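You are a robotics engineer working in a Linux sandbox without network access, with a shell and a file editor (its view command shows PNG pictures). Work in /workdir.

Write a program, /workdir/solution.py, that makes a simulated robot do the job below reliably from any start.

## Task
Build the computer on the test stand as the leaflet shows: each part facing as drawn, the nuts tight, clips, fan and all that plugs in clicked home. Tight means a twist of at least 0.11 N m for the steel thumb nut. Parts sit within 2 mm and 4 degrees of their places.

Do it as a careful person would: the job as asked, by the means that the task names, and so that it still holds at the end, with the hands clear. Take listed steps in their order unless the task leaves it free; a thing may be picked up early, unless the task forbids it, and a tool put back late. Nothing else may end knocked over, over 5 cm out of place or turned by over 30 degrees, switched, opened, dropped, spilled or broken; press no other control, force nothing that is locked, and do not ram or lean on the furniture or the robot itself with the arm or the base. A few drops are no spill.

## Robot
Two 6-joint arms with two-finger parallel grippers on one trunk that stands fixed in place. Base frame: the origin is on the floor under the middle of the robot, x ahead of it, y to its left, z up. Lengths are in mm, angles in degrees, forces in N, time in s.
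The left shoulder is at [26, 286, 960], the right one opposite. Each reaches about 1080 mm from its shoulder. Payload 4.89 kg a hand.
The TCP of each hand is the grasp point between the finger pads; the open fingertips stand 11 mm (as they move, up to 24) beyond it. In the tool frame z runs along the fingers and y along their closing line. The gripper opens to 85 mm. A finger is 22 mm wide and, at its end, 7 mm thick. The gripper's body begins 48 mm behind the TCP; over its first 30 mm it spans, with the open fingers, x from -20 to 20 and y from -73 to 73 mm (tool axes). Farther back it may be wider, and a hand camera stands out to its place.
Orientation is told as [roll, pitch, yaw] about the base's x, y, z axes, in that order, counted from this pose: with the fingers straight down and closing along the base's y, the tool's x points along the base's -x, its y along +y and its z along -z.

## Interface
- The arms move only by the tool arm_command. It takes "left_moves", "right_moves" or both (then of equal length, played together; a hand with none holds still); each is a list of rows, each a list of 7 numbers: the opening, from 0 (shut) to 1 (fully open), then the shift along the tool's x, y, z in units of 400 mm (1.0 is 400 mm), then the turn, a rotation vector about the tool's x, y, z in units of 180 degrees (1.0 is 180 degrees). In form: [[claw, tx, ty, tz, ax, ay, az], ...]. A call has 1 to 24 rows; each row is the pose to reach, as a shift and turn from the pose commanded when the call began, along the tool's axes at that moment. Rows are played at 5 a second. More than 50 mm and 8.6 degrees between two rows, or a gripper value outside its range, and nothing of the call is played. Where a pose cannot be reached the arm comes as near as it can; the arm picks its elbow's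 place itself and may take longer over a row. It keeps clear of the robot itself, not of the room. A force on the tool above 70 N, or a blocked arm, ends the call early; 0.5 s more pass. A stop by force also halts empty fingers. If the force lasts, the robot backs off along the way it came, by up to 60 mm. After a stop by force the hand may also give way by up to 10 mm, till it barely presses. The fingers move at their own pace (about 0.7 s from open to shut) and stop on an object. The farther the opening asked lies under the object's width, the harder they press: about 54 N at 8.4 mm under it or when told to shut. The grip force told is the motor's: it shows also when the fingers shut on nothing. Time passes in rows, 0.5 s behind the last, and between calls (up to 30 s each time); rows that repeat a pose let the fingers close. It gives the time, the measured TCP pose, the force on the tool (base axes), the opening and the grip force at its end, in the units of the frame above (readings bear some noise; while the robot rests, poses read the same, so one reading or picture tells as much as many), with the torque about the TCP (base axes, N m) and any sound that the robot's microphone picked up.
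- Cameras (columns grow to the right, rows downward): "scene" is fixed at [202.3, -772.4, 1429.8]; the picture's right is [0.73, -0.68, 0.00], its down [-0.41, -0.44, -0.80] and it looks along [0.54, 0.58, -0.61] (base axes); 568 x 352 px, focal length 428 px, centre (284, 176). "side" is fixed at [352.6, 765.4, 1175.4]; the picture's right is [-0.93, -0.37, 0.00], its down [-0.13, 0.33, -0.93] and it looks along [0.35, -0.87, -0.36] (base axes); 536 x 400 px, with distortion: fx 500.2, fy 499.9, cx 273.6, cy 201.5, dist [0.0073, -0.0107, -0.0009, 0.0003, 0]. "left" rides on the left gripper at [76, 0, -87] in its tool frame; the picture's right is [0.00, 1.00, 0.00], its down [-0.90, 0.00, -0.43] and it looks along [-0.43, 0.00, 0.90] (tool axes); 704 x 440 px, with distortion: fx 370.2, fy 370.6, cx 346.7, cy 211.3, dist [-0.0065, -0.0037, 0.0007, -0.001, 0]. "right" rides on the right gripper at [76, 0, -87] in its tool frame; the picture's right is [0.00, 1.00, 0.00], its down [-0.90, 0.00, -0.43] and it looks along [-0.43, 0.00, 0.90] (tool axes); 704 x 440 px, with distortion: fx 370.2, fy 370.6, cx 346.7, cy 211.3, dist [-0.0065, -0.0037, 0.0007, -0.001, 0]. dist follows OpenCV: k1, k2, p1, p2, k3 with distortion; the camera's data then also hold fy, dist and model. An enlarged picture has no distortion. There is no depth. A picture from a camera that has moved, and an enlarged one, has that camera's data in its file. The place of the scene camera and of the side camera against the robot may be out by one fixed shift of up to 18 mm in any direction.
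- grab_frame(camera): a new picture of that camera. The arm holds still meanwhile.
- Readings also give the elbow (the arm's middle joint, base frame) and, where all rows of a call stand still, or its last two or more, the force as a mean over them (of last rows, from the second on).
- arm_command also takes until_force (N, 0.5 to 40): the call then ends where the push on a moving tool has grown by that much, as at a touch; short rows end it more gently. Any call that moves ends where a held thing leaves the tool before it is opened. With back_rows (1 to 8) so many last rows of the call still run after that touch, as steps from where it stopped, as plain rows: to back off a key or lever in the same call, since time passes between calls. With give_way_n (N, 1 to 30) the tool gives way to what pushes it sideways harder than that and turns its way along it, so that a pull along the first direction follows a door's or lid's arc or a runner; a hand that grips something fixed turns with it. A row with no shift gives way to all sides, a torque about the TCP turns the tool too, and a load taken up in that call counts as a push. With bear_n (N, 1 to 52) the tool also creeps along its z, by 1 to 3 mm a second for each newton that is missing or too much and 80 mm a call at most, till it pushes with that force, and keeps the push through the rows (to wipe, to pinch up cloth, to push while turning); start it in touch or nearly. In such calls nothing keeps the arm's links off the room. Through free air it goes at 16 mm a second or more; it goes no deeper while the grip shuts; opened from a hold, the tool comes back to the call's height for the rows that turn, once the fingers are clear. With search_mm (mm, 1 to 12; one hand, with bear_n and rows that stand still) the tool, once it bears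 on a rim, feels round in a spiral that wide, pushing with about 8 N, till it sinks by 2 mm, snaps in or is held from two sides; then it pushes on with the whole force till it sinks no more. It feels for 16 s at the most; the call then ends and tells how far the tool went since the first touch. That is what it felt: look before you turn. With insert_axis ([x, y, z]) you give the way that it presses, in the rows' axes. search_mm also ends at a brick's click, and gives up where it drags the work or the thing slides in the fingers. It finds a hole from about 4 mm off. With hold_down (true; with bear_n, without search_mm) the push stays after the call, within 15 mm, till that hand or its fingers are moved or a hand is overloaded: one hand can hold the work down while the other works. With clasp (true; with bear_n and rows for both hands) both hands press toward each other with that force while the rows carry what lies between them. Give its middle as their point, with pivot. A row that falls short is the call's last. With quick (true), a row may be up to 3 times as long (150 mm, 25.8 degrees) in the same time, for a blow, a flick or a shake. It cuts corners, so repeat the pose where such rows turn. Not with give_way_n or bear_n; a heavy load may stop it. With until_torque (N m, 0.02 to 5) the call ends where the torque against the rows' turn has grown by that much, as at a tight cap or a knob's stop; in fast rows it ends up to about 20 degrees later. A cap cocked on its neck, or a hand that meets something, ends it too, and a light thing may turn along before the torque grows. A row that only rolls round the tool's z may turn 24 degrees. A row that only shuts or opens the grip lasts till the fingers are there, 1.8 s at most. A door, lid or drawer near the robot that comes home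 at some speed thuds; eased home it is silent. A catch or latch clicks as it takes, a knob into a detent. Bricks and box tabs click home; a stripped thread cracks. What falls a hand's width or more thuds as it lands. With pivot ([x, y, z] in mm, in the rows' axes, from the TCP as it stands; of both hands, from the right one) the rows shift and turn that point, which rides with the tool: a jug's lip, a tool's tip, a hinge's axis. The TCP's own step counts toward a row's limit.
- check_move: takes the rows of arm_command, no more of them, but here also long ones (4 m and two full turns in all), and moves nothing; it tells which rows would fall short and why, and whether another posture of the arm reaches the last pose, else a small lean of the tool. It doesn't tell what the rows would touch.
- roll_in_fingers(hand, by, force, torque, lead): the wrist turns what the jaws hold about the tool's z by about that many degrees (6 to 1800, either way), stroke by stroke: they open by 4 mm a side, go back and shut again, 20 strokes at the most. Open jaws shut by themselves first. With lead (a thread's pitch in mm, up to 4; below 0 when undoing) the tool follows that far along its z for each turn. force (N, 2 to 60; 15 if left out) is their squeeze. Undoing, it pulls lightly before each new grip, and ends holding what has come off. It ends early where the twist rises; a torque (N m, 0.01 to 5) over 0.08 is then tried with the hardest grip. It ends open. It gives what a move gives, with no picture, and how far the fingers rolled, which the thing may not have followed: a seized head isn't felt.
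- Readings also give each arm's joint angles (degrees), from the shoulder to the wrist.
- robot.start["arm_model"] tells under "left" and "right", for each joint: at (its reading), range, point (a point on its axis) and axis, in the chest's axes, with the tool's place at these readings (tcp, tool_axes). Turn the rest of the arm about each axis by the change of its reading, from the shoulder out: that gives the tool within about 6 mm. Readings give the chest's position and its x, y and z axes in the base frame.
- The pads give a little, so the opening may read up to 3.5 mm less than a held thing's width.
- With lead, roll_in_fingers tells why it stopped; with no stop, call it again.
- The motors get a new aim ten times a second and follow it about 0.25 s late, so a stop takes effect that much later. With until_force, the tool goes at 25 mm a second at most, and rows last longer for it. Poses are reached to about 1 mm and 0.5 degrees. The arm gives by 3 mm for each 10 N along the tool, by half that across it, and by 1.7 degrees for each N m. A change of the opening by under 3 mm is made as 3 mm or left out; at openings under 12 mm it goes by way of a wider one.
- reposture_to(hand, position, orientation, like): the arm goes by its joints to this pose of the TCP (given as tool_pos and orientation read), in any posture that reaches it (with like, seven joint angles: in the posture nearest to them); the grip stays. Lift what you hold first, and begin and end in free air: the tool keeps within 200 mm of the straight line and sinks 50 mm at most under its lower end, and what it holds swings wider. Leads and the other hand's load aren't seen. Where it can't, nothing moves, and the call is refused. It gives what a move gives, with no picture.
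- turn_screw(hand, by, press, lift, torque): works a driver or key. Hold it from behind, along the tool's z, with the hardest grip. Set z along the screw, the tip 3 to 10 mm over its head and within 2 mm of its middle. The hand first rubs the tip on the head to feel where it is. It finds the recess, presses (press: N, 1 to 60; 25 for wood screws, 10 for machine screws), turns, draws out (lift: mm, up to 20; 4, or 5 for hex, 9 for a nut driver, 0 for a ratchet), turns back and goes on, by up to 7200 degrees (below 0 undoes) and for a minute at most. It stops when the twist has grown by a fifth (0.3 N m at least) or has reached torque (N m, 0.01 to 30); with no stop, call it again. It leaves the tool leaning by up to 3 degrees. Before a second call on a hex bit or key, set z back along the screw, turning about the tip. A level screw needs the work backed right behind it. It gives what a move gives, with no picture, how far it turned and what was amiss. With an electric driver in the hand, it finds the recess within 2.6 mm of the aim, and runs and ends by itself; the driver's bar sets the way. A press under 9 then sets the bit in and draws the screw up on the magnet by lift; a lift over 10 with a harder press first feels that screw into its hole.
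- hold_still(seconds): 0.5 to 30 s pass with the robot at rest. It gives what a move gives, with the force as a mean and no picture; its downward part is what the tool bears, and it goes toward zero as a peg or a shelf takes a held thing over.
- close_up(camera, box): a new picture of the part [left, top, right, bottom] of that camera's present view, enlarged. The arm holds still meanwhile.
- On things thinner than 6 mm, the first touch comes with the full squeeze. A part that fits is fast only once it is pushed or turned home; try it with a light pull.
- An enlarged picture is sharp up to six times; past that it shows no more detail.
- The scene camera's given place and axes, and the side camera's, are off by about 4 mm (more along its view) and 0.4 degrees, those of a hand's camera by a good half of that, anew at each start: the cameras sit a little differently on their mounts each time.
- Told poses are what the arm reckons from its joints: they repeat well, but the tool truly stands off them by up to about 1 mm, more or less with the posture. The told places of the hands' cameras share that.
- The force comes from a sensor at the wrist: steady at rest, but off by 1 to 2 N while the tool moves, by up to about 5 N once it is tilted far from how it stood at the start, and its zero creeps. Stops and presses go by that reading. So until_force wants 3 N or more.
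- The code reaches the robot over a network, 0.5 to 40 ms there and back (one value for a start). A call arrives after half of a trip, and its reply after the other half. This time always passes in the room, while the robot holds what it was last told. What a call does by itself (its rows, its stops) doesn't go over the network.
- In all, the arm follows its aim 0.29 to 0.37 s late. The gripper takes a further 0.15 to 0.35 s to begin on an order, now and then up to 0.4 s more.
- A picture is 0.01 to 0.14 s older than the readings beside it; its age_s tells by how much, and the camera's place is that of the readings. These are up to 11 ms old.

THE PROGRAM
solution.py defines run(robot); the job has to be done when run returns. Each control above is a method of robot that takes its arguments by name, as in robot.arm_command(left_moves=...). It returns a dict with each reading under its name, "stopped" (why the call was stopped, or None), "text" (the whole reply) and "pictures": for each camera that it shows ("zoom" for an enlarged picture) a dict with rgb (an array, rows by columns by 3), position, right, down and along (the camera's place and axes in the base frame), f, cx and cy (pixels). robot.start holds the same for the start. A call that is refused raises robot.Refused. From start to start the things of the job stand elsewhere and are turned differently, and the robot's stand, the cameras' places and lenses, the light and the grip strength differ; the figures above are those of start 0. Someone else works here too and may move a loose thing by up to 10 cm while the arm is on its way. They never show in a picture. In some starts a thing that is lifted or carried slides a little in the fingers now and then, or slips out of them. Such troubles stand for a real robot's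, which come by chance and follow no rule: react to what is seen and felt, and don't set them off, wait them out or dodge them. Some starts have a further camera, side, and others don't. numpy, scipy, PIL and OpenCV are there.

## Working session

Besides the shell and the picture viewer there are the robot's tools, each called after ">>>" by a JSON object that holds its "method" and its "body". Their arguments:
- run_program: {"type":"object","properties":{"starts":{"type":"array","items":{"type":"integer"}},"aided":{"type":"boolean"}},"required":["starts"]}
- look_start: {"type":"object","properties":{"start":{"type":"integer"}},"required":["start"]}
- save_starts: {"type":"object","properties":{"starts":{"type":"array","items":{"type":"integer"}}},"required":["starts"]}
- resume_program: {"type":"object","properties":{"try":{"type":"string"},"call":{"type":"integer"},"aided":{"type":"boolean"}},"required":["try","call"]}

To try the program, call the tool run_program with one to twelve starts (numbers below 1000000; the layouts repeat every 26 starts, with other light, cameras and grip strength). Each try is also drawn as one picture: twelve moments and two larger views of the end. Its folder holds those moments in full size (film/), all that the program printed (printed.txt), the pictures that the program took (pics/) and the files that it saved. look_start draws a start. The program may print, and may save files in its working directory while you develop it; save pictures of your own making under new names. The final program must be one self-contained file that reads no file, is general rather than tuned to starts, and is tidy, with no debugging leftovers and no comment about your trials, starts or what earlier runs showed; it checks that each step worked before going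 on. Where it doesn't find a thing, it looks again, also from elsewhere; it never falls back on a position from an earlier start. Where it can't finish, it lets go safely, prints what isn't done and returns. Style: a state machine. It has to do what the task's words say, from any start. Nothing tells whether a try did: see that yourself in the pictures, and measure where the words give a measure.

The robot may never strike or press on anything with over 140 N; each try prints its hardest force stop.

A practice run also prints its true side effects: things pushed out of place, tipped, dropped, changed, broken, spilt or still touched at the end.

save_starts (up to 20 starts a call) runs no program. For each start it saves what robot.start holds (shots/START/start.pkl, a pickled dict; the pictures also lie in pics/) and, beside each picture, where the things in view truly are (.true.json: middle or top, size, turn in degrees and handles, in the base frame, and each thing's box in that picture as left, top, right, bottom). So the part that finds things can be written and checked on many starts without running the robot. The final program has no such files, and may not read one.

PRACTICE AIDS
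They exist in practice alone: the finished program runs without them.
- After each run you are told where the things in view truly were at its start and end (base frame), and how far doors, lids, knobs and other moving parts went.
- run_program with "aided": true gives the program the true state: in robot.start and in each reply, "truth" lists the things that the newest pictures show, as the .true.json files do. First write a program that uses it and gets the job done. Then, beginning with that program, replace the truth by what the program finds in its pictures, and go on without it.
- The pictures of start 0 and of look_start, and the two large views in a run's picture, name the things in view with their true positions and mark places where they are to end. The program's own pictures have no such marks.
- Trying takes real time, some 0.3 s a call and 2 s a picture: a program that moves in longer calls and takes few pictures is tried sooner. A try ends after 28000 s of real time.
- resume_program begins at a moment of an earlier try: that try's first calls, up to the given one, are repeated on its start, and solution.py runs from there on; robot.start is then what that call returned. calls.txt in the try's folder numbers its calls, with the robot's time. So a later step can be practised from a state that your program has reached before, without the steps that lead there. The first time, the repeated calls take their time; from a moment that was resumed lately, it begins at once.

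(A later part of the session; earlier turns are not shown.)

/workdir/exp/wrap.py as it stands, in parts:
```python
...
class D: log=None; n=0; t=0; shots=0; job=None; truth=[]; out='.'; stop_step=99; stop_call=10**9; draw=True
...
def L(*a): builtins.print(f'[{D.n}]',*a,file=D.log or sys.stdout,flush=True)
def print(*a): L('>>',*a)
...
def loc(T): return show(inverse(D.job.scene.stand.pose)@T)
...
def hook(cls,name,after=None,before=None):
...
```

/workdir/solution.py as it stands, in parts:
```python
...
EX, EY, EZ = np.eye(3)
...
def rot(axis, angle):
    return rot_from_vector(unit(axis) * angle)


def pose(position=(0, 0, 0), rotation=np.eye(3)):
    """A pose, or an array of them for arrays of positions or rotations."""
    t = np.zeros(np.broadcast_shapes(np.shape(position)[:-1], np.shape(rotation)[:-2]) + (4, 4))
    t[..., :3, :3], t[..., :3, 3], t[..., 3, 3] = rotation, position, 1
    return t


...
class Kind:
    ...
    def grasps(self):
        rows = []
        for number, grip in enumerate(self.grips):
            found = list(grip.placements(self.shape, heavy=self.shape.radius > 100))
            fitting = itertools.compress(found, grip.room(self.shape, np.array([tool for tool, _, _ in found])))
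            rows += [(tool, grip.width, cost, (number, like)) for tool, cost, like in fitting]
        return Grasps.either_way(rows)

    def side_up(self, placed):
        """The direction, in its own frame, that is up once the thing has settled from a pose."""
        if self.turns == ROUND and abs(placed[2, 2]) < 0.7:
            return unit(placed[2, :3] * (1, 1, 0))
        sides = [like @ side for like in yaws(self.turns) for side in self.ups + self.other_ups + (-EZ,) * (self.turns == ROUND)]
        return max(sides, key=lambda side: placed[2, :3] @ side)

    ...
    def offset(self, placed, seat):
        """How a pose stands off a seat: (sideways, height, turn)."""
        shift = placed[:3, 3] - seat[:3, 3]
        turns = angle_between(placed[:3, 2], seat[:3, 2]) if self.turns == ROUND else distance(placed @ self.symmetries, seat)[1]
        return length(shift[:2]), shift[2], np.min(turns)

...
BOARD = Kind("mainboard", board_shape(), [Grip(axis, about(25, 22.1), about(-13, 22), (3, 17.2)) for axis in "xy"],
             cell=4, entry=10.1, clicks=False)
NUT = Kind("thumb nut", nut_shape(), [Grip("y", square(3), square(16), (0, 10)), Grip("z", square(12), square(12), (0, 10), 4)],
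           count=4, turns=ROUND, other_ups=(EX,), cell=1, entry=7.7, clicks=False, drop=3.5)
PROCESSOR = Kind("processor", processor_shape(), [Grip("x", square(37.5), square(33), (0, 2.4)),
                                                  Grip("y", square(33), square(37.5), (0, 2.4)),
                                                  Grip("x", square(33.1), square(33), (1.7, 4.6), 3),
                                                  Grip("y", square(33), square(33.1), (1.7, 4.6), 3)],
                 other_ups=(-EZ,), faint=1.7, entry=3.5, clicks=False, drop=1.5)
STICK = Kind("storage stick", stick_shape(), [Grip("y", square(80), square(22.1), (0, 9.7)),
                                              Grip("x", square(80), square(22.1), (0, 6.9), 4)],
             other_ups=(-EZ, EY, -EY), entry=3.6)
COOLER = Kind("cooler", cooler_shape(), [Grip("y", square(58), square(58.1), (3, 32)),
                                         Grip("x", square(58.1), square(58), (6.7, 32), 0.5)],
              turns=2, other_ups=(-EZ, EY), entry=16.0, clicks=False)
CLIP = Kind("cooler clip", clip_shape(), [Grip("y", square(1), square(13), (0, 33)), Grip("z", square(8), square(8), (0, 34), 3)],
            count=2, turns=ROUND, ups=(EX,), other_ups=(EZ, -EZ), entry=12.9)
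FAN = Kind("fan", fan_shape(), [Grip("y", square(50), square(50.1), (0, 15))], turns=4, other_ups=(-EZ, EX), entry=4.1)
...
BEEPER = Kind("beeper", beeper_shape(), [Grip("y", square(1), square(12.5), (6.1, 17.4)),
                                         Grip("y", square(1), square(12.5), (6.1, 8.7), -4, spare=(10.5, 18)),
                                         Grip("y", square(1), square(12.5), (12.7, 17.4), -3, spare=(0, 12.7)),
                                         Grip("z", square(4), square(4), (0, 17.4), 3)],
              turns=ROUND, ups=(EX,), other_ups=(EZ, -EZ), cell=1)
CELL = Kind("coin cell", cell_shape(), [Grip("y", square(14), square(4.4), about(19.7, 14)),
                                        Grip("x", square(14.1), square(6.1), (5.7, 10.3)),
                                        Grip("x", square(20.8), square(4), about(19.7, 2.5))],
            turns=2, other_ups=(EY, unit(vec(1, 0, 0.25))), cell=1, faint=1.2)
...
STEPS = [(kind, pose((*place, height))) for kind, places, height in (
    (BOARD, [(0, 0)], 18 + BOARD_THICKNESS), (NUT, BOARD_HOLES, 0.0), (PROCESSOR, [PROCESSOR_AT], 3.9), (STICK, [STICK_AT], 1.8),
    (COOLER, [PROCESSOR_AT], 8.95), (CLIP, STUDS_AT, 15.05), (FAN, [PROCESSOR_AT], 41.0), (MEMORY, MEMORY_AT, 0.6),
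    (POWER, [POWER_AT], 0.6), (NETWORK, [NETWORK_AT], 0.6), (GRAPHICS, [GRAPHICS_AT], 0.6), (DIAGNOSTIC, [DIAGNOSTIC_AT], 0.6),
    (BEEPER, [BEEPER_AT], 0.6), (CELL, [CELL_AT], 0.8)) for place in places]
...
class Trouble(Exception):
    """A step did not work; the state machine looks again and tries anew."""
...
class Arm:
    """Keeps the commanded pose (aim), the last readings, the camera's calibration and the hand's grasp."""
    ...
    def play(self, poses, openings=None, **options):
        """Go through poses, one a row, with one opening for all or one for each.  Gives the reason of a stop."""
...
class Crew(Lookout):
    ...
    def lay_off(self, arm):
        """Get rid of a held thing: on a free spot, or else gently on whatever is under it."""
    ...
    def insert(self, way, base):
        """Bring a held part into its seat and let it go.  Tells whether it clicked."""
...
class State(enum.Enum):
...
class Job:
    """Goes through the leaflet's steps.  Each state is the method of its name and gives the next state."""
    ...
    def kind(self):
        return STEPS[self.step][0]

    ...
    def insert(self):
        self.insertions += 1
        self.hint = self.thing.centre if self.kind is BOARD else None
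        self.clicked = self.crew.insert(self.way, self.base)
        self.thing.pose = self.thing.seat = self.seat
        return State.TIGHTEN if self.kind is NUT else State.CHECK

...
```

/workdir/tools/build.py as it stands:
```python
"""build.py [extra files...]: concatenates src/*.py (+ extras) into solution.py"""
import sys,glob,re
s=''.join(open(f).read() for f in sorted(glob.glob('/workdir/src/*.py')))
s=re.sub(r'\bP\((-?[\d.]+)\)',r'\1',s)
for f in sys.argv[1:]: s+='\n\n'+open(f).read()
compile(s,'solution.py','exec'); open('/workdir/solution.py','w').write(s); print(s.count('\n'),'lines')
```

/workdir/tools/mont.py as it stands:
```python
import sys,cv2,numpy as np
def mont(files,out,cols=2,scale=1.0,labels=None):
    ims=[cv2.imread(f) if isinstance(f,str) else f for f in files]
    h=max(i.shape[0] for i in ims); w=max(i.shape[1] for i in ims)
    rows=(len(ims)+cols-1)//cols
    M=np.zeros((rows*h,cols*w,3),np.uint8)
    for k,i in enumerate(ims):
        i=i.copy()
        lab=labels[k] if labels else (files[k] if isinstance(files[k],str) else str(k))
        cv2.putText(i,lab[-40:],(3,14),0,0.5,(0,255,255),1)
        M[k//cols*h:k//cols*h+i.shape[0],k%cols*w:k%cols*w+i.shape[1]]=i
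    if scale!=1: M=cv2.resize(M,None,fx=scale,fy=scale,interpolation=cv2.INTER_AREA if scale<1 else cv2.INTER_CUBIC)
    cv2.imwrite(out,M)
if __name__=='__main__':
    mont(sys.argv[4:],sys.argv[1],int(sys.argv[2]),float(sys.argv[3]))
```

```bash
cd /workdir; export OMP_NUM_THREADS=1; cat > exp/drops.py <<'E'
import random
rnd=random.Random(int(abs(robot_seed)*10) if 'robot_seed' in globals() else os.getcwd())
D.plan=None; D.left={}; D.step0=0; D.cur=-1; D.stop_call=1850
def _times(kind):
    if len(STEPS)<=9: return {BOARD:rnd.random()<.5,NUT:1,PROCESSOR:2,STICK:1,COOLER:1,CLIP:1+(rnd.random()<.5),FAN:1}[kind]
    return {BOARD:0,NUT:0,COOLER:0,BEEPER:2,CELL:2}.get(kind,1)
def _after_pick(r,x,c,way): pass
def _before_pick(c,way):
    job=D.job; D.plan=None
    if job.aside: return
    D.left.setdefault(job.step,int(_times(job.kind)))
    if D.left[job.step]>0: D.plan=('lift',rnd.uniform(.4,.9)) if rnd.random()<.15 else ('travel',min(rnd.uniform(0,1.15),.97))
hook(Crew,'pick',None,_before_pick)
_follow=Arm.follow
def _dropping(arm,poses,openings=None):
    caller=sys._getframe(1).f_code.co_name
    if arm.grasp and D.plan and caller==('draw_back' if D.plan[0]=='lift' else 'arrive') and len(poses)>4:
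        k=max(1,int(D.plan[1]*len(poses))-1); rows=list(poses[:k+3]); rows+=[rows[-1]]*(k+6-len(rows)); D.plan=None; D.left[D.job.step]-=1
        arm.play(rows,[0]*k+[min(85,arm.grasp.width+22)]*6); L('FORCED DROP',arm.grasp.thing.kind.name,'row',k,'of',len(poses),'at',loc(arm.held_pose))
        arm.play([arm.aim]*4,0); raise Trouble('forced drop')
    return _follow(arm,poses,openings)
Arm.follow=_dropping
_finish=Job.finish
def _skip(job):
    if 0<job.step<len(STEPS):
        L('STEP FAILED',job.step,job.kind.name); builtins.print('FAILED',job.step,job.kind.name,D.n)
        D.cur=-1
        try:
            if job.crew.holder: job.crew.lay_off(job.crew.holder)
        except Trouble: pass
        job.step+=1; job.thing=job.hint=None; job.setbacks=job.searches=job.presses=0
        return State.CHOOSE
    return _finish(job)
Job.finish=_skip
_choose=Job.choose
def _budget(job):
    if D.cur!=job.step: D.cur,D.step0=job.step,D.n
    if D.n-D.step0>400 and job.step: L('BUDGET'); return State.FINISH
    return _choose(job)
Job.choose=_budget
E
cat > cfg.py <<'E'
stop_step=99
pre='drops.py'
early=[0,1,2,5,6,7,8,9,10]
late=[0,1,7,11,12,13,14,15,16,17,18]
steps={3:late,5:late,6:early,7:late,16:early,19:late,24:early,9:late,1:early,12:late}
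E
python tools/build.py exp/wrap.py; python - <<'E'
import ast; ast.parse(open('/workdir/solution.py').read())
E
grep -n "def run" solution.py; python -c "
import sys; sys.path.insert(0,'tools')
from lib import *
print(len(CELL.grasps.tools), np.unique(CELL.grasps.widths,return_counts=True))
for w in np.unique(CELL.grasps.widths): print(w, CELL.grasps.costs[CELL.grasps.widths==w].min())
print(CELL.offset(pose(rotation=rot(EZ,178)),np.eye(4)),CLIP.offset(pose((1,0,2),rot(EX,5)),np.eye(4)),FAN.side_up(pose(rotation=rot(EX,88))),CLIP.side_up(pose(rotation=rot(EX,178))))
"; python tools/t_plan2.py 2>&1 | tail -30 | cut -c1-250
```

```text
3357 lines
2996:    def run(self, state=State.CALIBRATE):
3224:def run(robot):
3338:def run(robot):
7522 (array([ 4.4, 14.1, 20.8]), array([2690,  728, 4104]))
4.4 2.519606460872172
14.1 5.9797007735917065
20.8 6.101313729254
(np.float64(0.0), np.float64(0.0), np.float64(2.0000000000001297)) (np.float64(1.0), np.float64(2.0), np.float64(4.999999999999992)) [6.123234e-17 1.000000e+00 0.000000e+00] [ 0.  0. -1.]
```

```bash
cd /workdir; export OMP_NUM_THREADS=1; cat tools/t_plan2.py | head -24; (time python tools/t_plan2.py 0 7 9 19) 2>&1 | tail -30 | cut -c1-330
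```

```text
from t_plan import *
def aside(pl,w,o):
    o.pose=pl.way_down(w.arm,w.grasp,w.tool@w.grasp.hold).tool@w.grasp.hold if w.grasp else shifted(o.pose,w.shift)
def deliver(pl,sc,t,seat,out):
    """follows the job's logic with ideal motions"""
    for n in range(5):
        o=sc.lying_on(t)
        if o:
            w=pl.way_aside(o); out.append(f'[cover {o.kind.name[:4]} {txt(w)}]')
            if w: aside(pl,w,o)
        w=pl.way_to_turn(t) or pl.way_to_seat(t,seat) or pl.way_aside(t)
        if not w:
            o=sc.nearest_loose(t); w=o and pl.way_aside(o); out.append(f'NONE at{np.round(sc.local(t.centre))}up{np.round(t.pose[2,:3],1)} near {o and o.kind.name[:4]} {txt(w)}')
            if not w: return False
            aside(pl,w,o); continue
        if not w.grasp: out.append(txt(w)); aside(pl,w,t); continue
        out.append(txt(w)+'R'*(not w.grasp.exact)); arm,g=w.arm,w.grasp; t.pose=w.tool@g.hold; t.held=True
        for k in range(4):
            arm.grasp=g; w=pl.way_on(arm,seat); arm.grasp=None
            if w is None: out.append('STUCK'); return False
            if w.arm is not arm: out.append('over '+txt(w)); arm,g=w.arm,w.grasp; continue
            break
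        t.held=False; t.pose=w.tool@g.hold
        if w.seats: out.append('in '+txt(w)); return True
0 17s thum (1s): l14/t20/w16 in l4/t20/w16 R strokes (20, 'l', 40, 21)
7 11s main (0s): l7/t10/w22 down l45/t10/w22[-386.   13.   25.] r17/t41/w22 in r5/t41/w22 | thum (1s): r23/t30/w16 in r9/t30/w16 R strokes (42, 'r', 20, 27)
9 20s powe (8s): l21/t40/w18R down l38/t41/w18[ 113. -208.    6.] l24/t58/w52 in l6/t40/w52 | grap (1s): l7/t1/w57 over r14/t56/w13 over l10/t49/w6 in l3/t1/w6
19 8s thum (1s): l17/t20/w16 in l4/t20/w16 R strokes (20, 'l', 30, 19)

real	0m56.599s
user	0m55.027s
sys	0m1.560s
```

>>> {"method": "run_program", "body": {"starts": [3,5,6,7,16,19,24,9,1,12], "aided": true}}

```text
start 3: the program ran to its end; ended at 2088 s after 980 calls; force stops 0; side effects: none; picture: runs/042_start3/film.png
truly, at the start (base frame, mm): mainboard middle [883.0, 263.0, 766.0], turned -180.0 degrees; processor middle [697.0, -3.0, 756.0], turned 5.0 degrees; finned cooler middle [693.0, -106.0, 758.0], turned -92.0 degrees; steel thumb nut middle [767.0, 75.0, 747.0], turned -75.0 degrees; steel thumb nut middle [842.0, -42.0, 751.0], turned 102.0 degrees; steel thumb nut middle [909.0, -99.0, 751.0], turned 5.0 degrees; steel thumb nut middle [735.0, 289.0, 745.0], turned 105.0 degrees; storage stick middle [680.0, -366.0, 745.0], turned 91.0 degrees; cooler clip middle [685.0, 295.0, 746.0], turned 61.0 degrees; cooler clip middle [830.0, 40.0, 746.0], turned -111.0 degrees; cooler fan middle [682.0, -245.0, 747.0], turned 139.0 degrees; desktop memory module middle [890.0, -453.0, 764.0], turned -90.0 degrees; desktop memory module middle [890.0, -491.0, 764.0], turned -90.0 degrees; power module middle [652.0, -366.0, 749.0], turned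 -179.0 degrees; network card middle [807.0, -175.0, 750.0], turned -136.0 degrees; graphics card middle [855.0, -577.0, 748.0], turned -27.0 degrees
truly, at the end (base frame, mm): mainboard middle [865.0, -120.0, 773.0], turned -90.0 degrees; processor middle [697.0, -3.0, 756.0], turned 5.0 degrees; finned cooler middle [913.0, -99.0, 788.0], turned -90.0 degrees; steel thumb nut middle [643.0, 21.0, 745.0], turned -128.0 degrees; steel thumb nut middle [638.0, -179.0, 745.0], turned -51.0 degrees; steel thumb nut middle [782.0, -17.0, 765.0], turned 89.0 degrees; steel thumb nut middle [735.0, 289.0, 745.0], turned 105.0 degrees; storage stick middle [680.0, -366.0, 745.0], turned 91.0 degrees; cooler clip middle [685.0, 295.0, 746.0], turned 61.0 degrees; cooler clip middle [830.0, 40.0, 746.0], turned -111.0 degrees; cooler fan middle [682.0, -245.0, 747.0], turned 139.0 degrees; desktop memory module middle [877.0, -172.0, 777.0], turned -90.0 degrees; desktop memory module middle [877.0, -193.0, 777.0], turned -90.0 degrees; power module middle [870.0, -220.0, 780.0], turned -90.0 degrees; network card middle [831.0, -70.0, 783.0], turned -90.0 degrees; graphics card middle [804.0, -95.0, 790.0], turned -90.0 degrees
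step 11 calls 980 t 2088 real 2349 cpu 88 mem 508

start 5: the program ran to its end; ended at 2349 s after 1130 calls; force stops 0; side effects: none; picture: runs/042_start5/film.png
truly, at the start (base frame, mm): mainboard middle [933.0, 248.0, 769.0], turned 99.0 degrees; processor middle [694.0, -4.0, 756.0], turned 19.0 degrees; finned cooler middle [687.0, -108.0, 758.0], turned -81.0 degrees; steel thumb nut middle [626.0, 42.0, 745.0], turned 118.0 degrees; steel thumb nut middle [871.0, -110.0, 751.0], turned 63.0 degrees; steel thumb nut middle [787.0, 87.0, 745.0], turned -12.0 degrees; steel thumb nut middle [664.0, 298.0, 745.0], turned -77.0 degrees; storage stick middle [663.0, -348.0, 745.0], turned -100.0 degrees; cooler clip middle [764.0, 247.0, 746.0], turned 87.0 degrees; cooler clip middle [763.0, -26.0, 752.0], turned 120.0 degrees; cooler fan middle [663.0, -242.0, 747.0], turned -83.0 degrees; desktop memory module middle [890.0, -453.0, 764.0], turned -90.0 degrees; desktop memory module middle [890.0, -491.0, 764.0], turned -90.0 degrees; power module middle [669.0, -434.0, 745.0], turned 56.0 degrees; network card middle [751.0, -219.0, 745.0], turned 72.0 degrees; graphics card middle [757.0, -561.0, 748.0], turned 11.0 degrees
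truly, at the end (base frame, mm): mainboard middle [865.0, -120.0, 773.0], turned -90.0 degrees; processor middle [694.0, -4.0, 756.0], turned 19.0 degrees; finned cooler middle [914.0, -99.0, 788.0], turned 90.0 degrees; steel thumb nut middle [626.0, 42.0, 745.0], turned 118.0 degrees; steel thumb nut middle [653.0, -177.0, 745.0], turned -67.0 degrees; steel thumb nut middle [782.0, -17.0, 765.0], turned 116.0 degrees; steel thumb nut middle [664.0, 298.0, 745.0], turned -77.0 degrees; storage stick middle [663.0, -348.0, 745.0], turned -100.0 degrees; cooler clip middle [764.0, 247.0, 746.0], turned 87.0 degrees; cooler clip middle [743.0, 34.0, 747.0], turned 174.0 degrees; cooler fan middle [663.0, -242.0, 747.0], turned -82.0 degrees; desktop memory module middle [877.0, -172.0, 777.0], turned -90.0 degrees; desktop memory module middle [877.0, -193.0, 777.0], turned -90.0 degrees; power module middle [869.0, -220.0, 780.0], turned -90.0 degrees; network card middle [832.0, -69.0, 783.0], turned -90.0 degrees; graphics card middle [805.0, -94.0, 790.0], turned -90.0 degrees
step 11 calls 1130 t 2349 real 2959 cpu 89 mem 402

start 6: the program ran to its end; ended at 2146 s after 888 calls; force stops 0; side effects: none; picture: runs/042_start6/film.png
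truly, at the start (base frame, mm): mainboard middle [924.0, 251.0, 768.0], turned -74.0 degrees; processor middle [701.0, 3.0, 756.0], turned -9.0 degrees; finned cooler middle [691.0, -134.0, 758.0], turned -170.0 degrees; steel thumb nut middle [831.0, -18.0, 751.0], turned 100.0 degrees; steel thumb nut middle [959.0, 45.0, 745.0], turned 83.0 degrees; steel thumb nut middle [887.0, -31.0, 751.0], turned 22.0 degrees; steel thumb nut middle [815.0, -174.0, 751.0], turned 101.0 degrees; storage stick middle [679.0, -358.0, 745.0], turned 30.0 degrees; cooler clip middle [639.0, -42.0, 746.0], turned 177.0 degrees; cooler clip middle [703.0, 295.0, 746.0], turned -34.0 degrees; cooler fan middle [685.0, -228.0, 747.0], turned -98.0 degrees; desktop memory module middle [890.0, -453.0, 764.0], turned -90.0 degrees; desktop memory module middle [890.0, -491.0, 764.0], turned -90.0 degrees; power module middle [1073.0, -397.0, 745.0], turned 164.0 degrees; network card middle [706.0, -454.0, 749.0], turned -56.0 degrees; graphics card middle [729.0, -548.0, 748.0], turned 172.0 degrees
truly, at the end (base frame, mm): mainboard middle [865.0, -120.0, 773.0], turned -90.0 degrees; processor middle [912.0, -98.0, 767.0], turned -90.0 degrees; finned cooler middle [913.0, -99.0, 788.0], turned 90.0 degrees; steel thumb nut middle [782.0, -17.0, 765.0], turned 69.0 degrees; steel thumb nut middle [948.0, -17.0, 765.0], turned 121.0 degrees; steel thumb nut middle [738.0, 85.0, 757.0], turned 173.0 degrees; steel thumb nut middle [638.0, 19.0, 745.0], turned 68.0 degrees; storage stick middle [863.0, -80.0, 767.0], turned -90.0 degrees; cooler clip middle [890.0, -55.0, 770.0], turned -161.0 degrees; cooler clip middle [913.0, -52.0, 793.0], turned 121.0 degrees; cooler fan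 middle [913.0, -99.0, 809.0], turned 0.0 degrees; desktop memory module middle [890.0, -453.0, 764.0], turned -90.0 degrees; desktop memory module middle [890.0, -491.0, 764.0], turned -90.0 degrees; power module middle [1073.0, -397.0, 745.0], turned 164.0 degrees; network card middle [706.0, -454.0, 749.0], turned -56.0 degrees; graphics card middle [729.0, -548.0, 748.0], turned 172.0 degrees
FAILED 7 cooler clip 843
step 9 calls 888 t 2146 real 2564 cpu 249 mem 414

start 7: the program ran to its end; ended at 2751 s after 1251 calls; force stops 0; side effects: none; picture: runs/042_start7/film.png
truly, at the start (base frame, mm): mainboard middle [975.0, 203.0, 769.0], turned 116.0 degrees; processor middle [762.0, -52.0, 756.0], turned -16.0 degrees; finned cooler middle [728.0, -181.0, 758.0], turned 175.0 degrees; steel thumb nut middle [784.0, 48.0, 757.0], turned -102.0 degrees; steel thumb nut middle [674.0, 276.0, 745.0], turned 125.0 degrees; steel thumb nut middle [867.0, -8.0, 745.0], turned -94.0 degrees; steel thumb nut middle [788.0, 88.0, 757.0], turned -54.0 degrees; storage stick middle [709.0, -437.0, 745.0], turned 177.0 degrees; cooler clip middle [695.0, 99.0, 746.0], turned 87.0 degrees; cooler clip middle [772.0, 278.0, 746.0], turned 117.0 degrees; cooler fan middle [722.0, -329.0, 747.0], turned 14.0 degrees; desktop memory module middle [940.0, -503.0, 764.0], turned -90.0 degrees; desktop memory module middle [940.0, -541.0, 764.0], turned -90.0 degrees; power module middle [833.0, -603.0, 745.0], turned 125.0 degrees; network card middle [911.0, -188.0, 750.0], turned -114.0 degrees; graphics card middle [917.0, -104.0, 754.0], turned -176.0 degrees
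truly, at the end (base frame, mm): mainboard middle [916.0, -169.0, 773.0], turned -90.0 degrees; processor middle [767.0, -108.0, 743.0], turned 93.0 degrees; finned cooler middle [964.0, -147.0, 788.0], turned 90.0 degrees; steel thumb nut middle [783.0, 49.0, 757.0], turned -102.0 degrees; steel thumb nut middle [674.0, 276.0, 745.0], turned 125.0 degrees; steel thumb nut middle [832.0, -67.0, 765.0], turned -98.0 degrees; steel thumb nut middle [787.0, 89.0, 757.0], turned -54.0 degrees; storage stick middle [709.0, -437.0, 745.0], turned 177.0 degrees; cooler clip middle [695.0, 99.0, 746.0], turned 87.0 degrees; cooler clip middle [772.0, 278.0, 746.0], turned 117.0 degrees; cooler fan middle [722.0, -329.0, 747.0], turned 14.0 degrees; desktop memory module middle [928.0, -221.0, 777.0], turned -90.0 degrees; desktop memory module middle [928.0, -242.0, 777.0], turned -90.0 degrees; power module middle [921.0, -269.0, 780.0], turned -90.0 degrees; network card middle [882.0, -118.0, 783.0], turned -90.0 degrees; graphics card middle [856.0, -143.0, 790.0], turned -90.0 degrees
step 11 calls 1251 t 2751 real 3390 cpu 129 mem 398

start 16: the program ran to its end; ended at 1920 s after 824 calls; force stops 0; side effects: none; picture: runs/042_start16/film.png
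truly, at the start (base frame, mm): mainboard middle [951.0, 278.0, 767.0], turned 17.0 degrees; processor middle [671.0, 12.0, 756.0], turned -9.0 degrees; finned cooler middle [686.0, -103.0, 758.0], turned -92.0 degrees; steel thumb nut middle [728.0, 31.0, 745.0], turned 22.0 degrees; steel thumb nut middle [755.0, 228.0, 757.0], turned 71.0 degrees; steel thumb nut middle [644.0, 191.0, 745.0], turned -41.0 degrees; steel thumb nut middle [699.0, -206.0, 755.0], turned 32.0 degrees; storage stick middle [687.0, -202.0, 745.0], turned 29.0 degrees; cooler clip middle [716.0, 289.0, 746.0], turned -156.0 degrees; cooler clip middle [894.0, 58.0, 746.0], turned 32.0 degrees; cooler fan middle [678.0, -460.0, 747.0], turned 101.0 degrees; desktop memory module middle [890.0, -453.0, 764.0], turned -90.0 degrees; desktop memory module middle [890.0, -491.0, 764.0], turned -90.0 degrees; power module middle [897.0, -555.0, 745.0], turned -152.0 degrees; network card middle [834.0, -21.0, 750.0], turned -63.0 degrees; graphics card middle [656.0, -335.0, 748.0], turned -120.0 degrees
truly, at the end (base frame, mm): mainboard middle [864.0, -121.0, 773.0], turned -90.0 degrees; processor middle [912.0, -99.0, 767.0], turned -90.0 degrees; finned cooler middle [913.0, -99.0, 788.0], turned 90.0 degrees; steel thumb nut middle [782.0, -17.0, 765.0], turned -152.0 degrees; steel thumb nut middle [755.0, 228.0, 757.0], turned 71.0 degrees; steel thumb nut middle [644.0, 191.0, 745.0], turned -41.0 degrees; steel thumb nut middle [948.0, -17.0, 765.0], turned 75.0 degrees; storage stick middle [862.0, -81.0, 767.0], turned -90.0 degrees; cooler clip middle [912.0, -144.0, 793.0], turned -134.0 degrees; cooler clip middle [912.0, -52.0, 793.0], turned 15.0 degrees; cooler fan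 middle [913.0, -99.0, 809.0], turned -180.0 degrees; desktop memory module middle [890.0, -453.0, 764.0], turned -90.0 degrees; desktop memory module middle [890.0, -491.0, 764.0], turned -90.0 degrees; power module middle [897.0, -555.0, 745.0], turned -152.0 degrees; network card middle [678.0, -101.0, 744.0], turned 97.0 degrees; graphics card middle [656.0, -335.0, 748.0], turned -120.0 degrees
step 9 calls 824 t 1920 real 2116 cpu 79 mem 412

start 19: the program ran to its end; ended at 2241 s after 1055 calls; force stops 0; side effects: none; picture: runs/042_start19/film.png
truly, at the start (base frame, mm): mainboard middle [873.0, 121.0, 769.0], turned -87.0 degrees; processor middle [706.0, 24.0, 756.0], turned 5.0 degrees; finned cooler middle [653.0, -111.0, 758.0], turned 101.0 degrees; steel thumb nut middle [799.0, -115.0, 751.0], turned -49.0 degrees; steel thumb nut middle [651.0, 299.0, 745.0], turned -169.0 degrees; steel thumb nut middle [1001.0, 166.0, 745.0], turned 70.0 degrees; steel thumb nut middle [862.0, -57.0, 751.0], turned 58.0 degrees; storage stick middle [669.0, -273.0, 745.0], turned -172.0 degrees; cooler clip middle [640.0, 37.0, 746.0], turned -86.0 degrees; cooler clip middle [801.0, -59.0, 752.0], turned 142.0 degrees; cooler fan middle [690.0, -215.0, 747.0], turned -96.0 degrees; desktop memory module middle [864.0, -483.0, 764.0], turned -87.0 degrees; desktop memory module middle [866.0, -521.0, 764.0], turned -87.0 degrees; power module middle [834.0, -193.0, 751.0], turned -114.0 degrees; network card middle [742.0, -70.0, 746.0], turned 86.0 degrees; graphics card middle [634.0, -371.0, 748.0], turned -106.0 degrees
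truly, at the end (base frame, mm): mainboard middle [865.0, -119.0, 773.0], turned -90.0 degrees; processor middle [694.0, -103.0, 743.0], turned 91.0 degrees; finned cooler middle [913.0, -97.0, 788.0], turned -91.0 degrees; steel thumb nut middle [782.0, -17.0, 765.0], turned 122.0 degrees; steel thumb nut middle [651.0, 299.0, 745.0], turned -169.0 degrees; steel thumb nut middle [1001.0, 166.0, 745.0], turned 70.0 degrees; steel thumb nut middle [652.0, -12.0, 745.0], turned 54.0 degrees; storage stick middle [668.0, -271.0, 745.0], turned -169.0 degrees; cooler clip middle [625.0, 39.0, 747.0], turned 175.0 degrees; cooler clip middle [681.0, 315.0, 747.0], turned 90.0 degrees; cooler fan middle [690.0, -215.0, 747.0], turned -96.0 degrees; desktop memory module middle [877.0, -171.0, 777.0], turned -90.0 degrees; desktop memory module middle [877.0, -191.0, 777.0], turned -90.0 degrees; power module middle [870.0, -219.0, 780.0], turned -90.0 degrees; network card middle [831.0, -68.0, 783.0], turned -90.0 degrees; graphics card middle [805.0, -93.0, 790.0], turned -90.0 degrees
step 11 calls 1055 t 2241 real 2524 cpu 113 mem 406

start 24: the program ran to its end; ended at 2263 s after 972 calls; force stops 0; side effects: none; picture: runs/042_start24/film.png
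truly, at the start (base frame, mm): mainboard middle [885.0, 155.0, 769.0], turned -90.0 degrees; processor middle [713.0, 30.0, 756.0], turned -4.0 degrees; finned cooler middle [690.0, -100.0, 758.0], turned -86.0 degrees; steel thumb nut middle [707.0, 288.0, 745.0], turned 83.0 degrees; steel thumb nut middle [621.0, 95.0, 745.0], turned -57.0 degrees; steel thumb nut middle [653.0, 5.0, 745.0], turned 22.0 degrees; steel thumb nut middle [812.0, 301.0, 745.0], turned 133.0 degrees; storage stick middle [669.0, -305.0, 745.0], turned -57.0 degrees; cooler clip middle [632.0, 193.0, 746.0], turned -166.0 degrees; cooler clip middle [810.0, -60.0, 752.0], turned 75.0 degrees; cooler fan middle [696.0, -206.0, 747.0], turned -81.0 degrees; desktop memory module middle [890.0, -453.0, 764.0], turned -90.0 degrees; desktop memory module middle [890.0, -491.0, 764.0], turned -90.0 degrees; power module middle [819.0, -549.0, 745.0], turned -96.0 degrees; network card middle [677.0, -454.0, 744.0], turned -112.0 degrees; graphics card middle [822.0, -173.0, 754.0], turned 162.0 degrees
truly, at the end (base frame, mm): mainboard middle [865.0, -120.0, 773.0], turned -90.0 degrees; processor middle [913.0, -98.0, 767.0], turned -90.0 degrees; finned cooler middle [913.0, -98.0, 788.0], turned -90.0 degrees; steel thumb nut middle [707.0, 288.0, 745.0], turned 83.0 degrees; steel thumb nut middle [782.0, -17.0, 765.0], turned -174.0 degrees; steel thumb nut middle [697.0, -37.0, 747.0], turned 80.0 degrees; steel thumb nut middle [948.0, -17.0, 765.0], turned -96.0 degrees; storage stick middle [863.0, -80.0, 767.0], turned -90.0 degrees; cooler clip middle [913.0, -144.0, 793.0], turned 74.0 degrees; cooler clip middle [913.0, -52.0, 793.0], turned 109.0 degrees; cooler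 fan middle [889.0, -101.0, 813.0], turned -22.0 degrees; desktop memory module middle [890.0, -453.0, 764.0], turned -90.0 degrees; desktop memory module middle [890.0, -491.0, 764.0], turned -90.0 degrees; power module middle [819.0, -549.0, 745.0], turned -96.0 degrees; network card middle [677.0, -454.0, 744.0], turned -112.0 degrees; graphics card middle [893.0, -341.0, 762.0], turned -61.0 degrees
FAILED 8 fan 971
step 9 calls 972 t 2263 real 2451 cpu 159 mem 495

start 9: the program ran to its end; ended at 2356 s after 1049 calls; force stops 1, the hardest at 70 N; side effects: none; picture: runs/042_start9/film.png
truly, at the start (base frame, mm): mainboard middle [440.0, 827.0, 765.0], turned 134.0 degrees; processor middle [488.0, 511.0, 756.0], turned 52.0 degrees; finned cooler middle [547.0, 425.0, 758.0], turned 174.0 degrees; steel thumb nut middle [276.0, 696.0, 745.0], turned 158.0 degrees; steel thumb nut middle [320.0, 729.0, 745.0], turned -138.0 degrees; steel thumb nut middle [460.0, 586.0, 757.0], turned -157.0 degrees; steel thumb nut middle [367.0, 576.0, 757.0], turned 112.0 degrees; storage stick middle [1088.0, 266.0, 745.0], turned -73.0 degrees; cooler clip middle [626.0, 656.0, 746.0], turned -142.0 degrees; cooler clip middle [584.0, 597.0, 751.0], turned -180.0 degrees; cooler fan middle [629.0, 271.0, 747.0], turned -51.0 degrees; desktop memory module middle [929.0, 306.0, 764.0], turned -41.0 degrees; desktop memory module middle [957.0, 281.0, 764.0], turned -41.0 degrees; power module middle [1109.0, 358.0, 745.0], turned 68.0 degrees; network card middle [746.0, 532.0, 750.0], turned -71.0 degrees; graphics card middle [705.0, 367.0, 758.0], turned -161.0 degrees
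truly, at the end (base frame, mm): mainboard middle [697.0, 526.0, 773.0], turned -45.0 degrees; processor middle [488.0, 511.0, 756.0], turned 52.0 degrees; finned cooler middle [715.0, 576.0, 788.0], turned 135.0 degrees; steel thumb nut middle [276.0, 696.0, 745.0], turned 158.0 degrees; steel thumb nut middle [320.0, 729.0, 745.0], turned -138.0 degrees; steel thumb nut middle [565.0, 541.0, 765.0], turned -69.0 degrees; steel thumb nut middle [367.0, 576.0, 757.0], turned 112.0 degrees; storage stick middle [1088.0, 266.0, 745.0], turned -73.0 degrees; cooler clip middle [626.0, 656.0, 746.0], turned -142.0 degrees; cooler clip middle [604.0, 350.0, 747.0], turned -15.0 degrees; cooler fan middle [629.0, 271.0, 747.0], turned -51.0 degrees; desktop memory module middle [742.0, 498.0, 777.0], turned -45.0 degrees; desktop memory module middle [758.0, 485.0, 785.0], turned -44.0 degrees; power module middle [771.0, 459.0, 780.0], turned -45.0 degrees; network card middle [637.0, 538.0, 783.0], turned -45.0 degrees; graphics card middle [636.0, 502.0, 790.0], turned -45.0 degrees
FAILED 4 memory module 597
step 11 calls 1048 t 2356 real 2875 cpu 176 mem 403

start 1: the program ran to its end; ended at 1960 s after 805 calls; force stops 0; side effects: none; picture: runs/042_start1/film.png
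truly, at the start (base frame, mm): mainboard middle [866.0, 203.0, 769.0], turned -90.0 degrees; processor middle [711.0, 21.0, 756.0], turned 15.0 degrees; finned cooler middle [680.0, -163.0, 758.0], turned -180.0 degrees; steel thumb nut middle [663.0, 156.0, 757.0], turned 120.0 degrees; steel thumb nut middle [657.0, 288.0, 745.0], turned -19.0 degrees; steel thumb nut middle [744.0, 115.0, 757.0], turned 90.0 degrees; steel thumb nut middle [880.0, -108.0, 751.0], turned -22.0 degrees; storage stick middle [648.0, -66.0, 745.0], turned -102.0 degrees; cooler clip middle [778.0, 56.0, 746.0], turned -116.0 degrees; cooler clip middle [837.0, -191.0, 752.0], turned -97.0 degrees; cooler fan middle [672.0, -414.0, 747.0], turned -155.0 degrees; desktop memory module middle [890.0, -453.0, 764.0], turned -90.0 degrees; desktop memory module middle [890.0, -491.0, 764.0], turned -90.0 degrees; power module middle [706.0, -329.0, 745.0], turned 37.0 degrees; network card middle [934.0, -174.0, 750.0], turned -171.0 degrees; graphics card middle [725.0, -271.0, 757.0], turned -2.0 degrees
truly, at the end (base frame, mm): mainboard middle [865.0, -119.0, 773.0], turned -90.0 degrees; processor middle [913.0, -97.0, 767.0], turned -90.0 degrees; finned cooler middle [913.0, -98.0, 788.0], turned -90.0 degrees; steel thumb nut middle [663.0, 156.0, 757.0], turned 120.0 degrees; steel thumb nut middle [657.0, 288.0, 745.0], turned -19.0 degrees; steel thumb nut middle [782.0, -17.0, 765.0], turned 172.0 degrees; steel thumb nut middle [948.0, -17.0, 765.0], turned 40.0 degrees; storage stick middle [863.0, -79.0, 767.0], turned -90.0 degrees; cooler clip middle [913.0, -51.0, 793.0], turned 135.0 degrees; cooler clip middle [913.0, -143.0, 793.0], turned -76.0 degrees;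 cooler fan middle [913.0, -98.0, 809.0], turned 90.0 degrees; desktop memory module middle [890.0, -453.0, 764.0], turned -90.0 degrees; desktop memory module middle [890.0, -491.0, 764.0], turned -90.0 degrees; power module middle [706.0, -329.0, 745.0], turned 37.0 degrees; network card middle [665.0, -260.0, 744.0], turned 96.0 degrees; graphics card middle [891.0, -335.0, 762.0], turned -128.0 degrees
step 9 calls 805 t 1960 real 2182 cpu 85 mem 511

start 12: the program ran to its end; ended at 2626 s after 1254 calls; force stops 0; side effects: none; picture: runs/042_start12/film.png
truly, at the start (base frame, mm): mainboard middle [871.0, 164.0, 769.0], turned -96.0 degrees; processor middle [716.0, 13.0, 756.0], turned 0.0 degrees; finned cooler middle [680.0, -88.0, 758.0], turned -101.0 degrees; steel thumb nut middle [612.0, 211.0, 745.0], turned -51.0 degrees; steel thumb nut middle [898.0, -21.0, 751.0], turned -100.0 degrees; steel thumb nut middle [802.0, -38.0, 751.0], turned 44.0 degrees; steel thumb nut middle [833.0, -181.0, 751.0], turned -152.0 degrees; storage stick middle [661.0, -357.0, 745.0], turned 108.0 degrees; cooler clip middle [727.0, 297.0, 746.0], turned 160.0 degrees; cooler clip middle [952.0, -52.0, 752.0], turned -129.0 degrees; cooler fan middle [681.0, -209.0, 747.0], turned -161.0 degrees; desktop memory module middle [890.0, -453.0, 764.0], turned -90.0 degrees; desktop memory module middle [890.0, -491.0, 764.0], turned -90.0 degrees; power module middle [1041.0, -412.0, 745.0], turned -102.0 degrees; network card middle [850.0, -108.0, 750.0], turned 131.0 degrees; graphics card middle [858.0, -576.0, 748.0], turned 58.0 degrees
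truly, at the end (base frame, mm): mainboard middle [865.0, -120.0, 773.0], turned -90.0 degrees; processor middle [716.0, 13.0, 756.0], turned 0.0 degrees; finned cooler middle [913.0, -99.0, 788.0], turned -90.0 degrees; steel thumb nut middle [612.0, 211.0, 745.0], turned -51.0 degrees; steel thumb nut middle [637.0, -11.0, 745.0], turned -103.0 degrees; steel thumb nut middle [671.0, 101.0, 757.0], turned -15.0 degrees; steel thumb nut middle [782.0, -17.0, 765.0], turned -63.0 degrees; storage stick middle [661.0, -357.0, 745.0], turned 108.0 degrees; cooler clip middle [727.0, 297.0, 746.0], turned 160.0 degrees; cooler clip middle [730.0, -114.0, 747.0], turned 60.0 degrees; cooler fan middle [681.0, -209.0, 747.0], turned -161.0 degrees; desktop memory module middle [877.0, -172.0, 777.0], turned -90.0 degrees; desktop memory module middle [877.0, -193.0, 777.0], turned -90.0 degrees; power module middle [870.0, -220.0, 780.0], turned -90.0 degrees; network card middle [831.0, -69.0, 783.0], turned -90.0 degrees; graphics card middle [805.0, -94.0, 790.0], turned -90.0 degrees
FAILED 9 beeper 1186
step 11 calls 1254 t 2626 real 2866 cpu 157 mem 484
```

```bash
cd /workdir; cat > tools/steps.py <<'E'
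import glob,re,sys
for f in sorted(glob.glob(f'/workdir/runs/{sys.argv[1]}_*/log.txt')):
    last=0; out=[]; ev=''
    for l in open(f):
        m=re.match(r'\[(\d+)\] (.*)',l)
        if not m: continue
        n,s=int(m[1]),m[2]
        if s.startswith('FORCED'): ev+='D'
        elif 'left the tool' in s and s.startswith('STOP'): ev+='S'
        elif s.startswith('SEARCH'): ev+='s'
        elif s.startswith('NUDGE'): ev+='n'
        elif s.startswith('PUT_DOWN'): ev+='p'
        elif s.startswith('PASS_OVER'): ev+='o'
        elif s.startswith('PRESS'): ev+='P'
        elif s.startswith('>> ') and ': ' in s and 'forced' not in s and 'left the tool' not in s: ev+='!'+s[3]+('a' if s[3:5]=='pa' else '')
        elif s.endswith('fitted') or s.startswith('STEP FAILED'):
            nm=s[3:-7] if s.endswith('fitted') else 'FAIL '+s[14:]
            if ev or n-last>110: out.append(f"{nm.replace('cooler c','c').replace('cooler f','f').replace('thumb ','').replace('coin ','')[:9 if 'FAIL' in nm else 5]}@{last}+{n-last}{':'+ev if ev else ''}")
            last=n; ev=''
    print(f.split('/')[-2][9:],' '.join(out),ev)
E
python tools/steps.py 042
```

```text
1 mainb@0+180:ppppDs nut@180+77:Ds nut@257+294:Dsnsp proce@551+28:Ds stora@579+43:Ds coole@622+45:Ds clip@667+46:DsP clip@713+43:DSsP fan@756+47:Ds 
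12 mainb@0+191:ppppp nut@191+58:s coole@249+42:Ss memor@291+48:Ds memor@339+177:Dssn!pnPPP!c power@516+61:pDso netwo@577+72:oDsSso graph@649+70:DsoSso diagn@719+57:oDso FAIL beep@776+410:DsDsssss!p!ps!p!p!p!p!p!p!p!p!p!p!p!p!p!p!p!p!p!p!p cell@1186+67:DsoDs 
16 mainb@0+143:pp nut@143+89:sDs nut@232+165:Ds proce@397+64:DsDs stora@461+59:SsDs coole@520+101:Dssss clip@621+56:pDs clip@677+100:Dspss fan@777+45:Ds 
19 mainb@0+214:pppppp nut@214+62:s memor@303+62:Ds memor@365+286:Dsss!p!p!p!p!pP!c!p!l!lSsns power@651+74:oDsp netwo@725+59:oSDso graph@784+80:oDspo diagn@864+73:oDsSso beepe@937+42:DsP cell@979+74:DsSDso 
24 mainb@0+178:pppp nut@178+98:sDs!p nut@276+163:Ds proce@439+64:Ds!pDs stora@503+42:Ds coole@545+46:Ds clip@591+47:Ds clip@638+51:Ds FAIL fan@689+282:Dssssssssss!p!psssssss 
3 mainb@0+197:pppSspp nut@197+76:sp coole@273+43:Ss memor@316+121:DsSoSsoP memor@437+68:Ds power@505+43:DsP netwo@548+65:oDso graph@613+56:oDso diagn@669+59:oDso beepe@728+118:oDsDsp!ipo cell@846+133:DsDs!pnspo 
5 mainb@0+210:ppSspppp nut@210+64:s memor@302+363:DsPP!cPP!cPPP!cPPP memor@665+64:Ds power@729+47:Ds netwo@776+60:oDso graph@836+59:oDso diagn@895+65:oDso beepe@960+43:DsP cell@1003+126:DsoDsnso!pao 
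6 mainb@0+189:ppppDs nut@189+74:sDs nut@263+215:Ds proce@478+153:DsDso!iopSo!i stora@631+44:Ds coole@675+39:Ds clip@714+75:Dsn!l FAIL clip@789+54:!l!l!l!l!l!l!l!l!l!l!l!l!l fan@843+43:Ds 
7 mainb@0+182:pppp nut@182+69:s memor@278+301:DsPPP!cPPP!cPPP memor@579+62:Ds power@641+92:Dsp!ip netwo@733+73:SsoDso graph@806+67:oDso diagn@873+68:oDso beepe@941+88:oDsoDso cell@1029+221:DsnnsnsnSs!p!ppDs!poSso 
9 mainb@0+169:pppp nut@169+57:s memor@255+61:Ds FAIL memo@316+281:Dsnnnnnnnnnnnnnnnnnno!i!i!i!c!c!c power@597+56:pDs netwo@653+85:oDspo graph@738+69:Dsoo diagn@807+63:oDso beepe@870+39:DsP cell@909+138:!p!pDspDspSo 
```

```bash
cd /workdir; cat tools/lg; tools/lg 042_start5 325 670 150 | grep -v "register\|settle\|grips True\|way_to_press\| at \[" | head -90
```

```text
#!/bin/bash
awk -v a=$2 -v b=$3 '{n=substr($1,2)+0; if(n>=a&&n<=b)print}' /workdir/runs/$1/log.txt | grep -v "RECOVER\|CARRY\|  settle\|stops so far" | cut -c1-${4:-150}
[326]   feel {'until_force': 6} False [-0.3 -0.4  0.3] F [1.1 1.4 0.8]
[328] INSERT memory module step 3 t=736 cpu=33 r3/t0/w6 in part [-0.   0.  39.2][180.  -0. -90.]
[335]   held 2 1.31 change in tool [-0.1 -0.4 -1. ] [ 0.8  0.2 -0.1]
[337]   feel {'until_force': 4.0} True [ 0.2  0.  16.3] F [1.2 0.8 0.5]
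[343]      seek [ 0.1 -0.2  5.5] [ 0.7  0.2 -0.2] F [1.5 9.3 5.2] 
[345]      seek [0.1 0.6 5.5] [-0.5  0.3 -0.3] F [0.5 0.4 1.6] STOPPED
[347]      seek [0.1 0.3 5.5] [-0.1  0.2 -0.1] F [0.1 1.3 2. ] STOPPED
[349]      seek [-0.1  0.2  5.5] [-0.   0.2 -0.2] F [1.3 1.1 2.6] STOPPED
[349]   seek True
[363] CHECK memory module step 3 t=805 cpu=34 
[364]   seat error [0.3 6.2 0.3]
[368]   seat error [0.5 3.9 0.7]
[368] PRESS memory module step 3 t=812 cpu=34 
[372]   feel {'until_force': 4.0} True [ 0.6  0.3 10.3] F [0.2 0.8 1.5]
[379] CHECK memory module step 3 t=828 cpu=35 
[383]   seat error [0.5 3.9 0.8]
[383] PRESS memory module step 3 t=834 cpu=35 
[387]   feel {'until_force': 4.0} True [-0.3  0.5 10. ] F [0.7 1.4 2. ]
[391] TXT heard: snap
[393] CHECK memory module step 3 t=850 cpu=35 
[397]   seat error [ 0.5 -0.5  3.2]
[397] >> check: the memory module is not in its seat
[397] CHOOSE memory module step 3 t=856 cpu=35 
[397] LOCATE memory module step 3 t=856 cpu=35 
[401]   relocate memory module True 0.74 [50.4 13.8 19.8][ 0.2  3.2 -0.1] moved [ 1.7  0.7 -1.2] err [ 1.2  0.2 -1.6] tilt 3
[401]   way_to_seat r8/t11/w6 in part [ 0.  -3.9 40.6][180.  10. -90.] 0.0s
[401] PICK memory module step 3 t=864 cpu=36 
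[403]   pregrasp [-0.9 -0.4  0.2] open 20.4
[405]   feel {'until_force': 6} False [-0.  -0.3  0.1] F [0.8 1.  0.6]
[407] TXT heard: pop
[407] INSERT memory module step 3 t=876 cpu=36 r3/t10/w6 in part [ 0.  -3.9 40.6][180.  10. -90.]
[414]   held 2 1.30 change in tool [-0.  -0.4 -0.9] [ 0.7  0.2 -0.1]
[416]   feel {'until_force': 4.0} True [-0.2 -0.1 16.3] F [-0.2  1.2  1.7]
[420]      seek [-0.  -0.3 11.1] [ 0.4  0.  -0.1] F [0.7 1.1 1.3] STOPPED
[422]      seek [ 0.1  0.5 11.1] [-0.7  0.  -0.1] F [-3.3 -6.6  8.5] 
[424]      seek [-0.1  0.  10.9] [-0.1  0.1 -0.1] F [-1.3  0.1  1.3] STOPPED
[426]      seek [-0.2 -0.1 10.9] [-0.1  0.  -0.1] F [1.1 0.6 1.2] STOPPED
[426]   seek True
[441] CHECK memory module step 3 t=941 cpu=36 
[442]   seat error [0.3 5.1 0.2]
[446]   seat error [0.6 4.1 0.9]
[446] PRESS memory module step 3 t=947 cpu=37 
[450]   feel {'until_force': 4.0} True [-0.2  0.6 10.3] F [0.8 0.8 1.7]
[457] CHECK memory module step 3 t=964 cpu=37 
[461]   seat error [0.7 4.1 2.7]
[461] PRESS memory module step 3 t=970 cpu=37 
[465]   feel {'until_force': 4.0} True [-0.3  0.5 10.6] F [0.1 1.2 1.2]
[471] TXT heard: snap
[472] CHECK memory module step 3 t=987 cpu=37 
[476]   seat error [ 0.5 -0.5  5.8]
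[476] >> check: the memory module is not in its seat
[476] CHOOSE memory module step 3 t=994 cpu=38 
[476] LOCATE memory module step 3 t=994 cpu=38 
[480]   relocate memory module True 0.80 [50.7 13.6 20.1][ 0.   5.7 -0.2] moved [ 1.6 -0.2 -1. ] err [ 1.1  0.3 -1.4] tilt 6
[480]   way_to_seat r8/t12/w6 in part [ 0.  -5.8 36.7][180.  10. -90.] 0.0s
[480] PICK memory module step 3 t=1002 cpu=38 
[482]   pregrasp [-0.7 -0.3  0.1] open 20.4
[484]   feel {'until_force': 6} False [ 0.4 -0.7  0.7] F [0.1 0.4 1.8]
[486] TXT heard: pop
[486] INSERT memory module step 3 t=1014 cpu=38 r3/t10/w6 in part [ 0.  -5.8 36.7][180.  10. -90.]
[493]   held 2 1.29 change in tool [ 0.7 -0.6 -0.4] [ 1.   0.3 -0.2]
[495]   feel {'until_force': 4.0} True [-0.4 -0.1 16.4] F [0.9 0.3 1. ]
[499]      seek [-0.2 -0.4 11.3] [ 0.7 -0.3  0.1] F [1.8 1.1 1.7] STOPPED
[501]      seek [-0.1  0.5 11.1] [-0.6 -0.2  0. ] F [-3.3 -5.3  8.4] 
[503]      seek [-0.1  0.1 11.1] [-0.1 -0.1  0. ] F [-0.6  0.9  2.3] STOPPED
[505]      seek [ 0. -0. 11.] [ 0.2 -0.1 -0. ] F [2.2 0.9 1.9] STOPPED
[505]   seek True
[520] CHECK memory module step 3 t=1078 cpu=39 
[521]   seat error [0.3 4.9 0.4]
[525]   seat error [0.5 4.  1.1]
[525] PRESS memory module step 3 t=1084 cpu=39 
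[529]   feel {'until_force': 4.0} True [ 0.2 -0.2 10.2] F [0.6 0.7 2.4]
[536] CHECK memory module step 3 t=1101 cpu=40 
[540]   seat error [0.5 4.  1.6]
[540] PRESS memory module step 3 t=1107 cpu=40 
[544]   feel {'until_force': 4.0} True [-0.1  0.1 10. ] F [0.8 0.5 1.4]
[551] CHECK memory module step 3 t=1124 cpu=40 
[555]   seat error [0.5 3.8 4.2]
[555] PRESS memory module step 3 t=1130 cpu=40 
[560]   feel {'until_force': 4.0} True [ 0.4 -0.3 10. ] F [0.4 1.4 1.8]
[563] TXT heard: snap
[565] CHECK memory module step 3 t=1146 cpu=41 
[569]   seat error [ 0.6 -0.2  7.5]
[569] >> check: the memory module is not in its seat
[569] CHOOSE memory module step 3 t=1152 cpu=41 
[569] LOCATE memory module step 3 t=1152 cpu=41 
[573]   relocate memory module True 0.81 [50.9 13.3 20.1][ 0.2  7.5 -0.3] moved [ 1.2 -0.9 -1.1] err [ 0.8  0.6 -1.5] tilt 7
[573]   way_to_seat r8/t13/w6 in part [ 0.  -5.8 36.7][180.  10. -90.] 0.1s
[573] PICK memory module step 3 t=1160 cpu=41 
[575]   pregrasp [-0.6 -0.3  0.1] open 20.4
```

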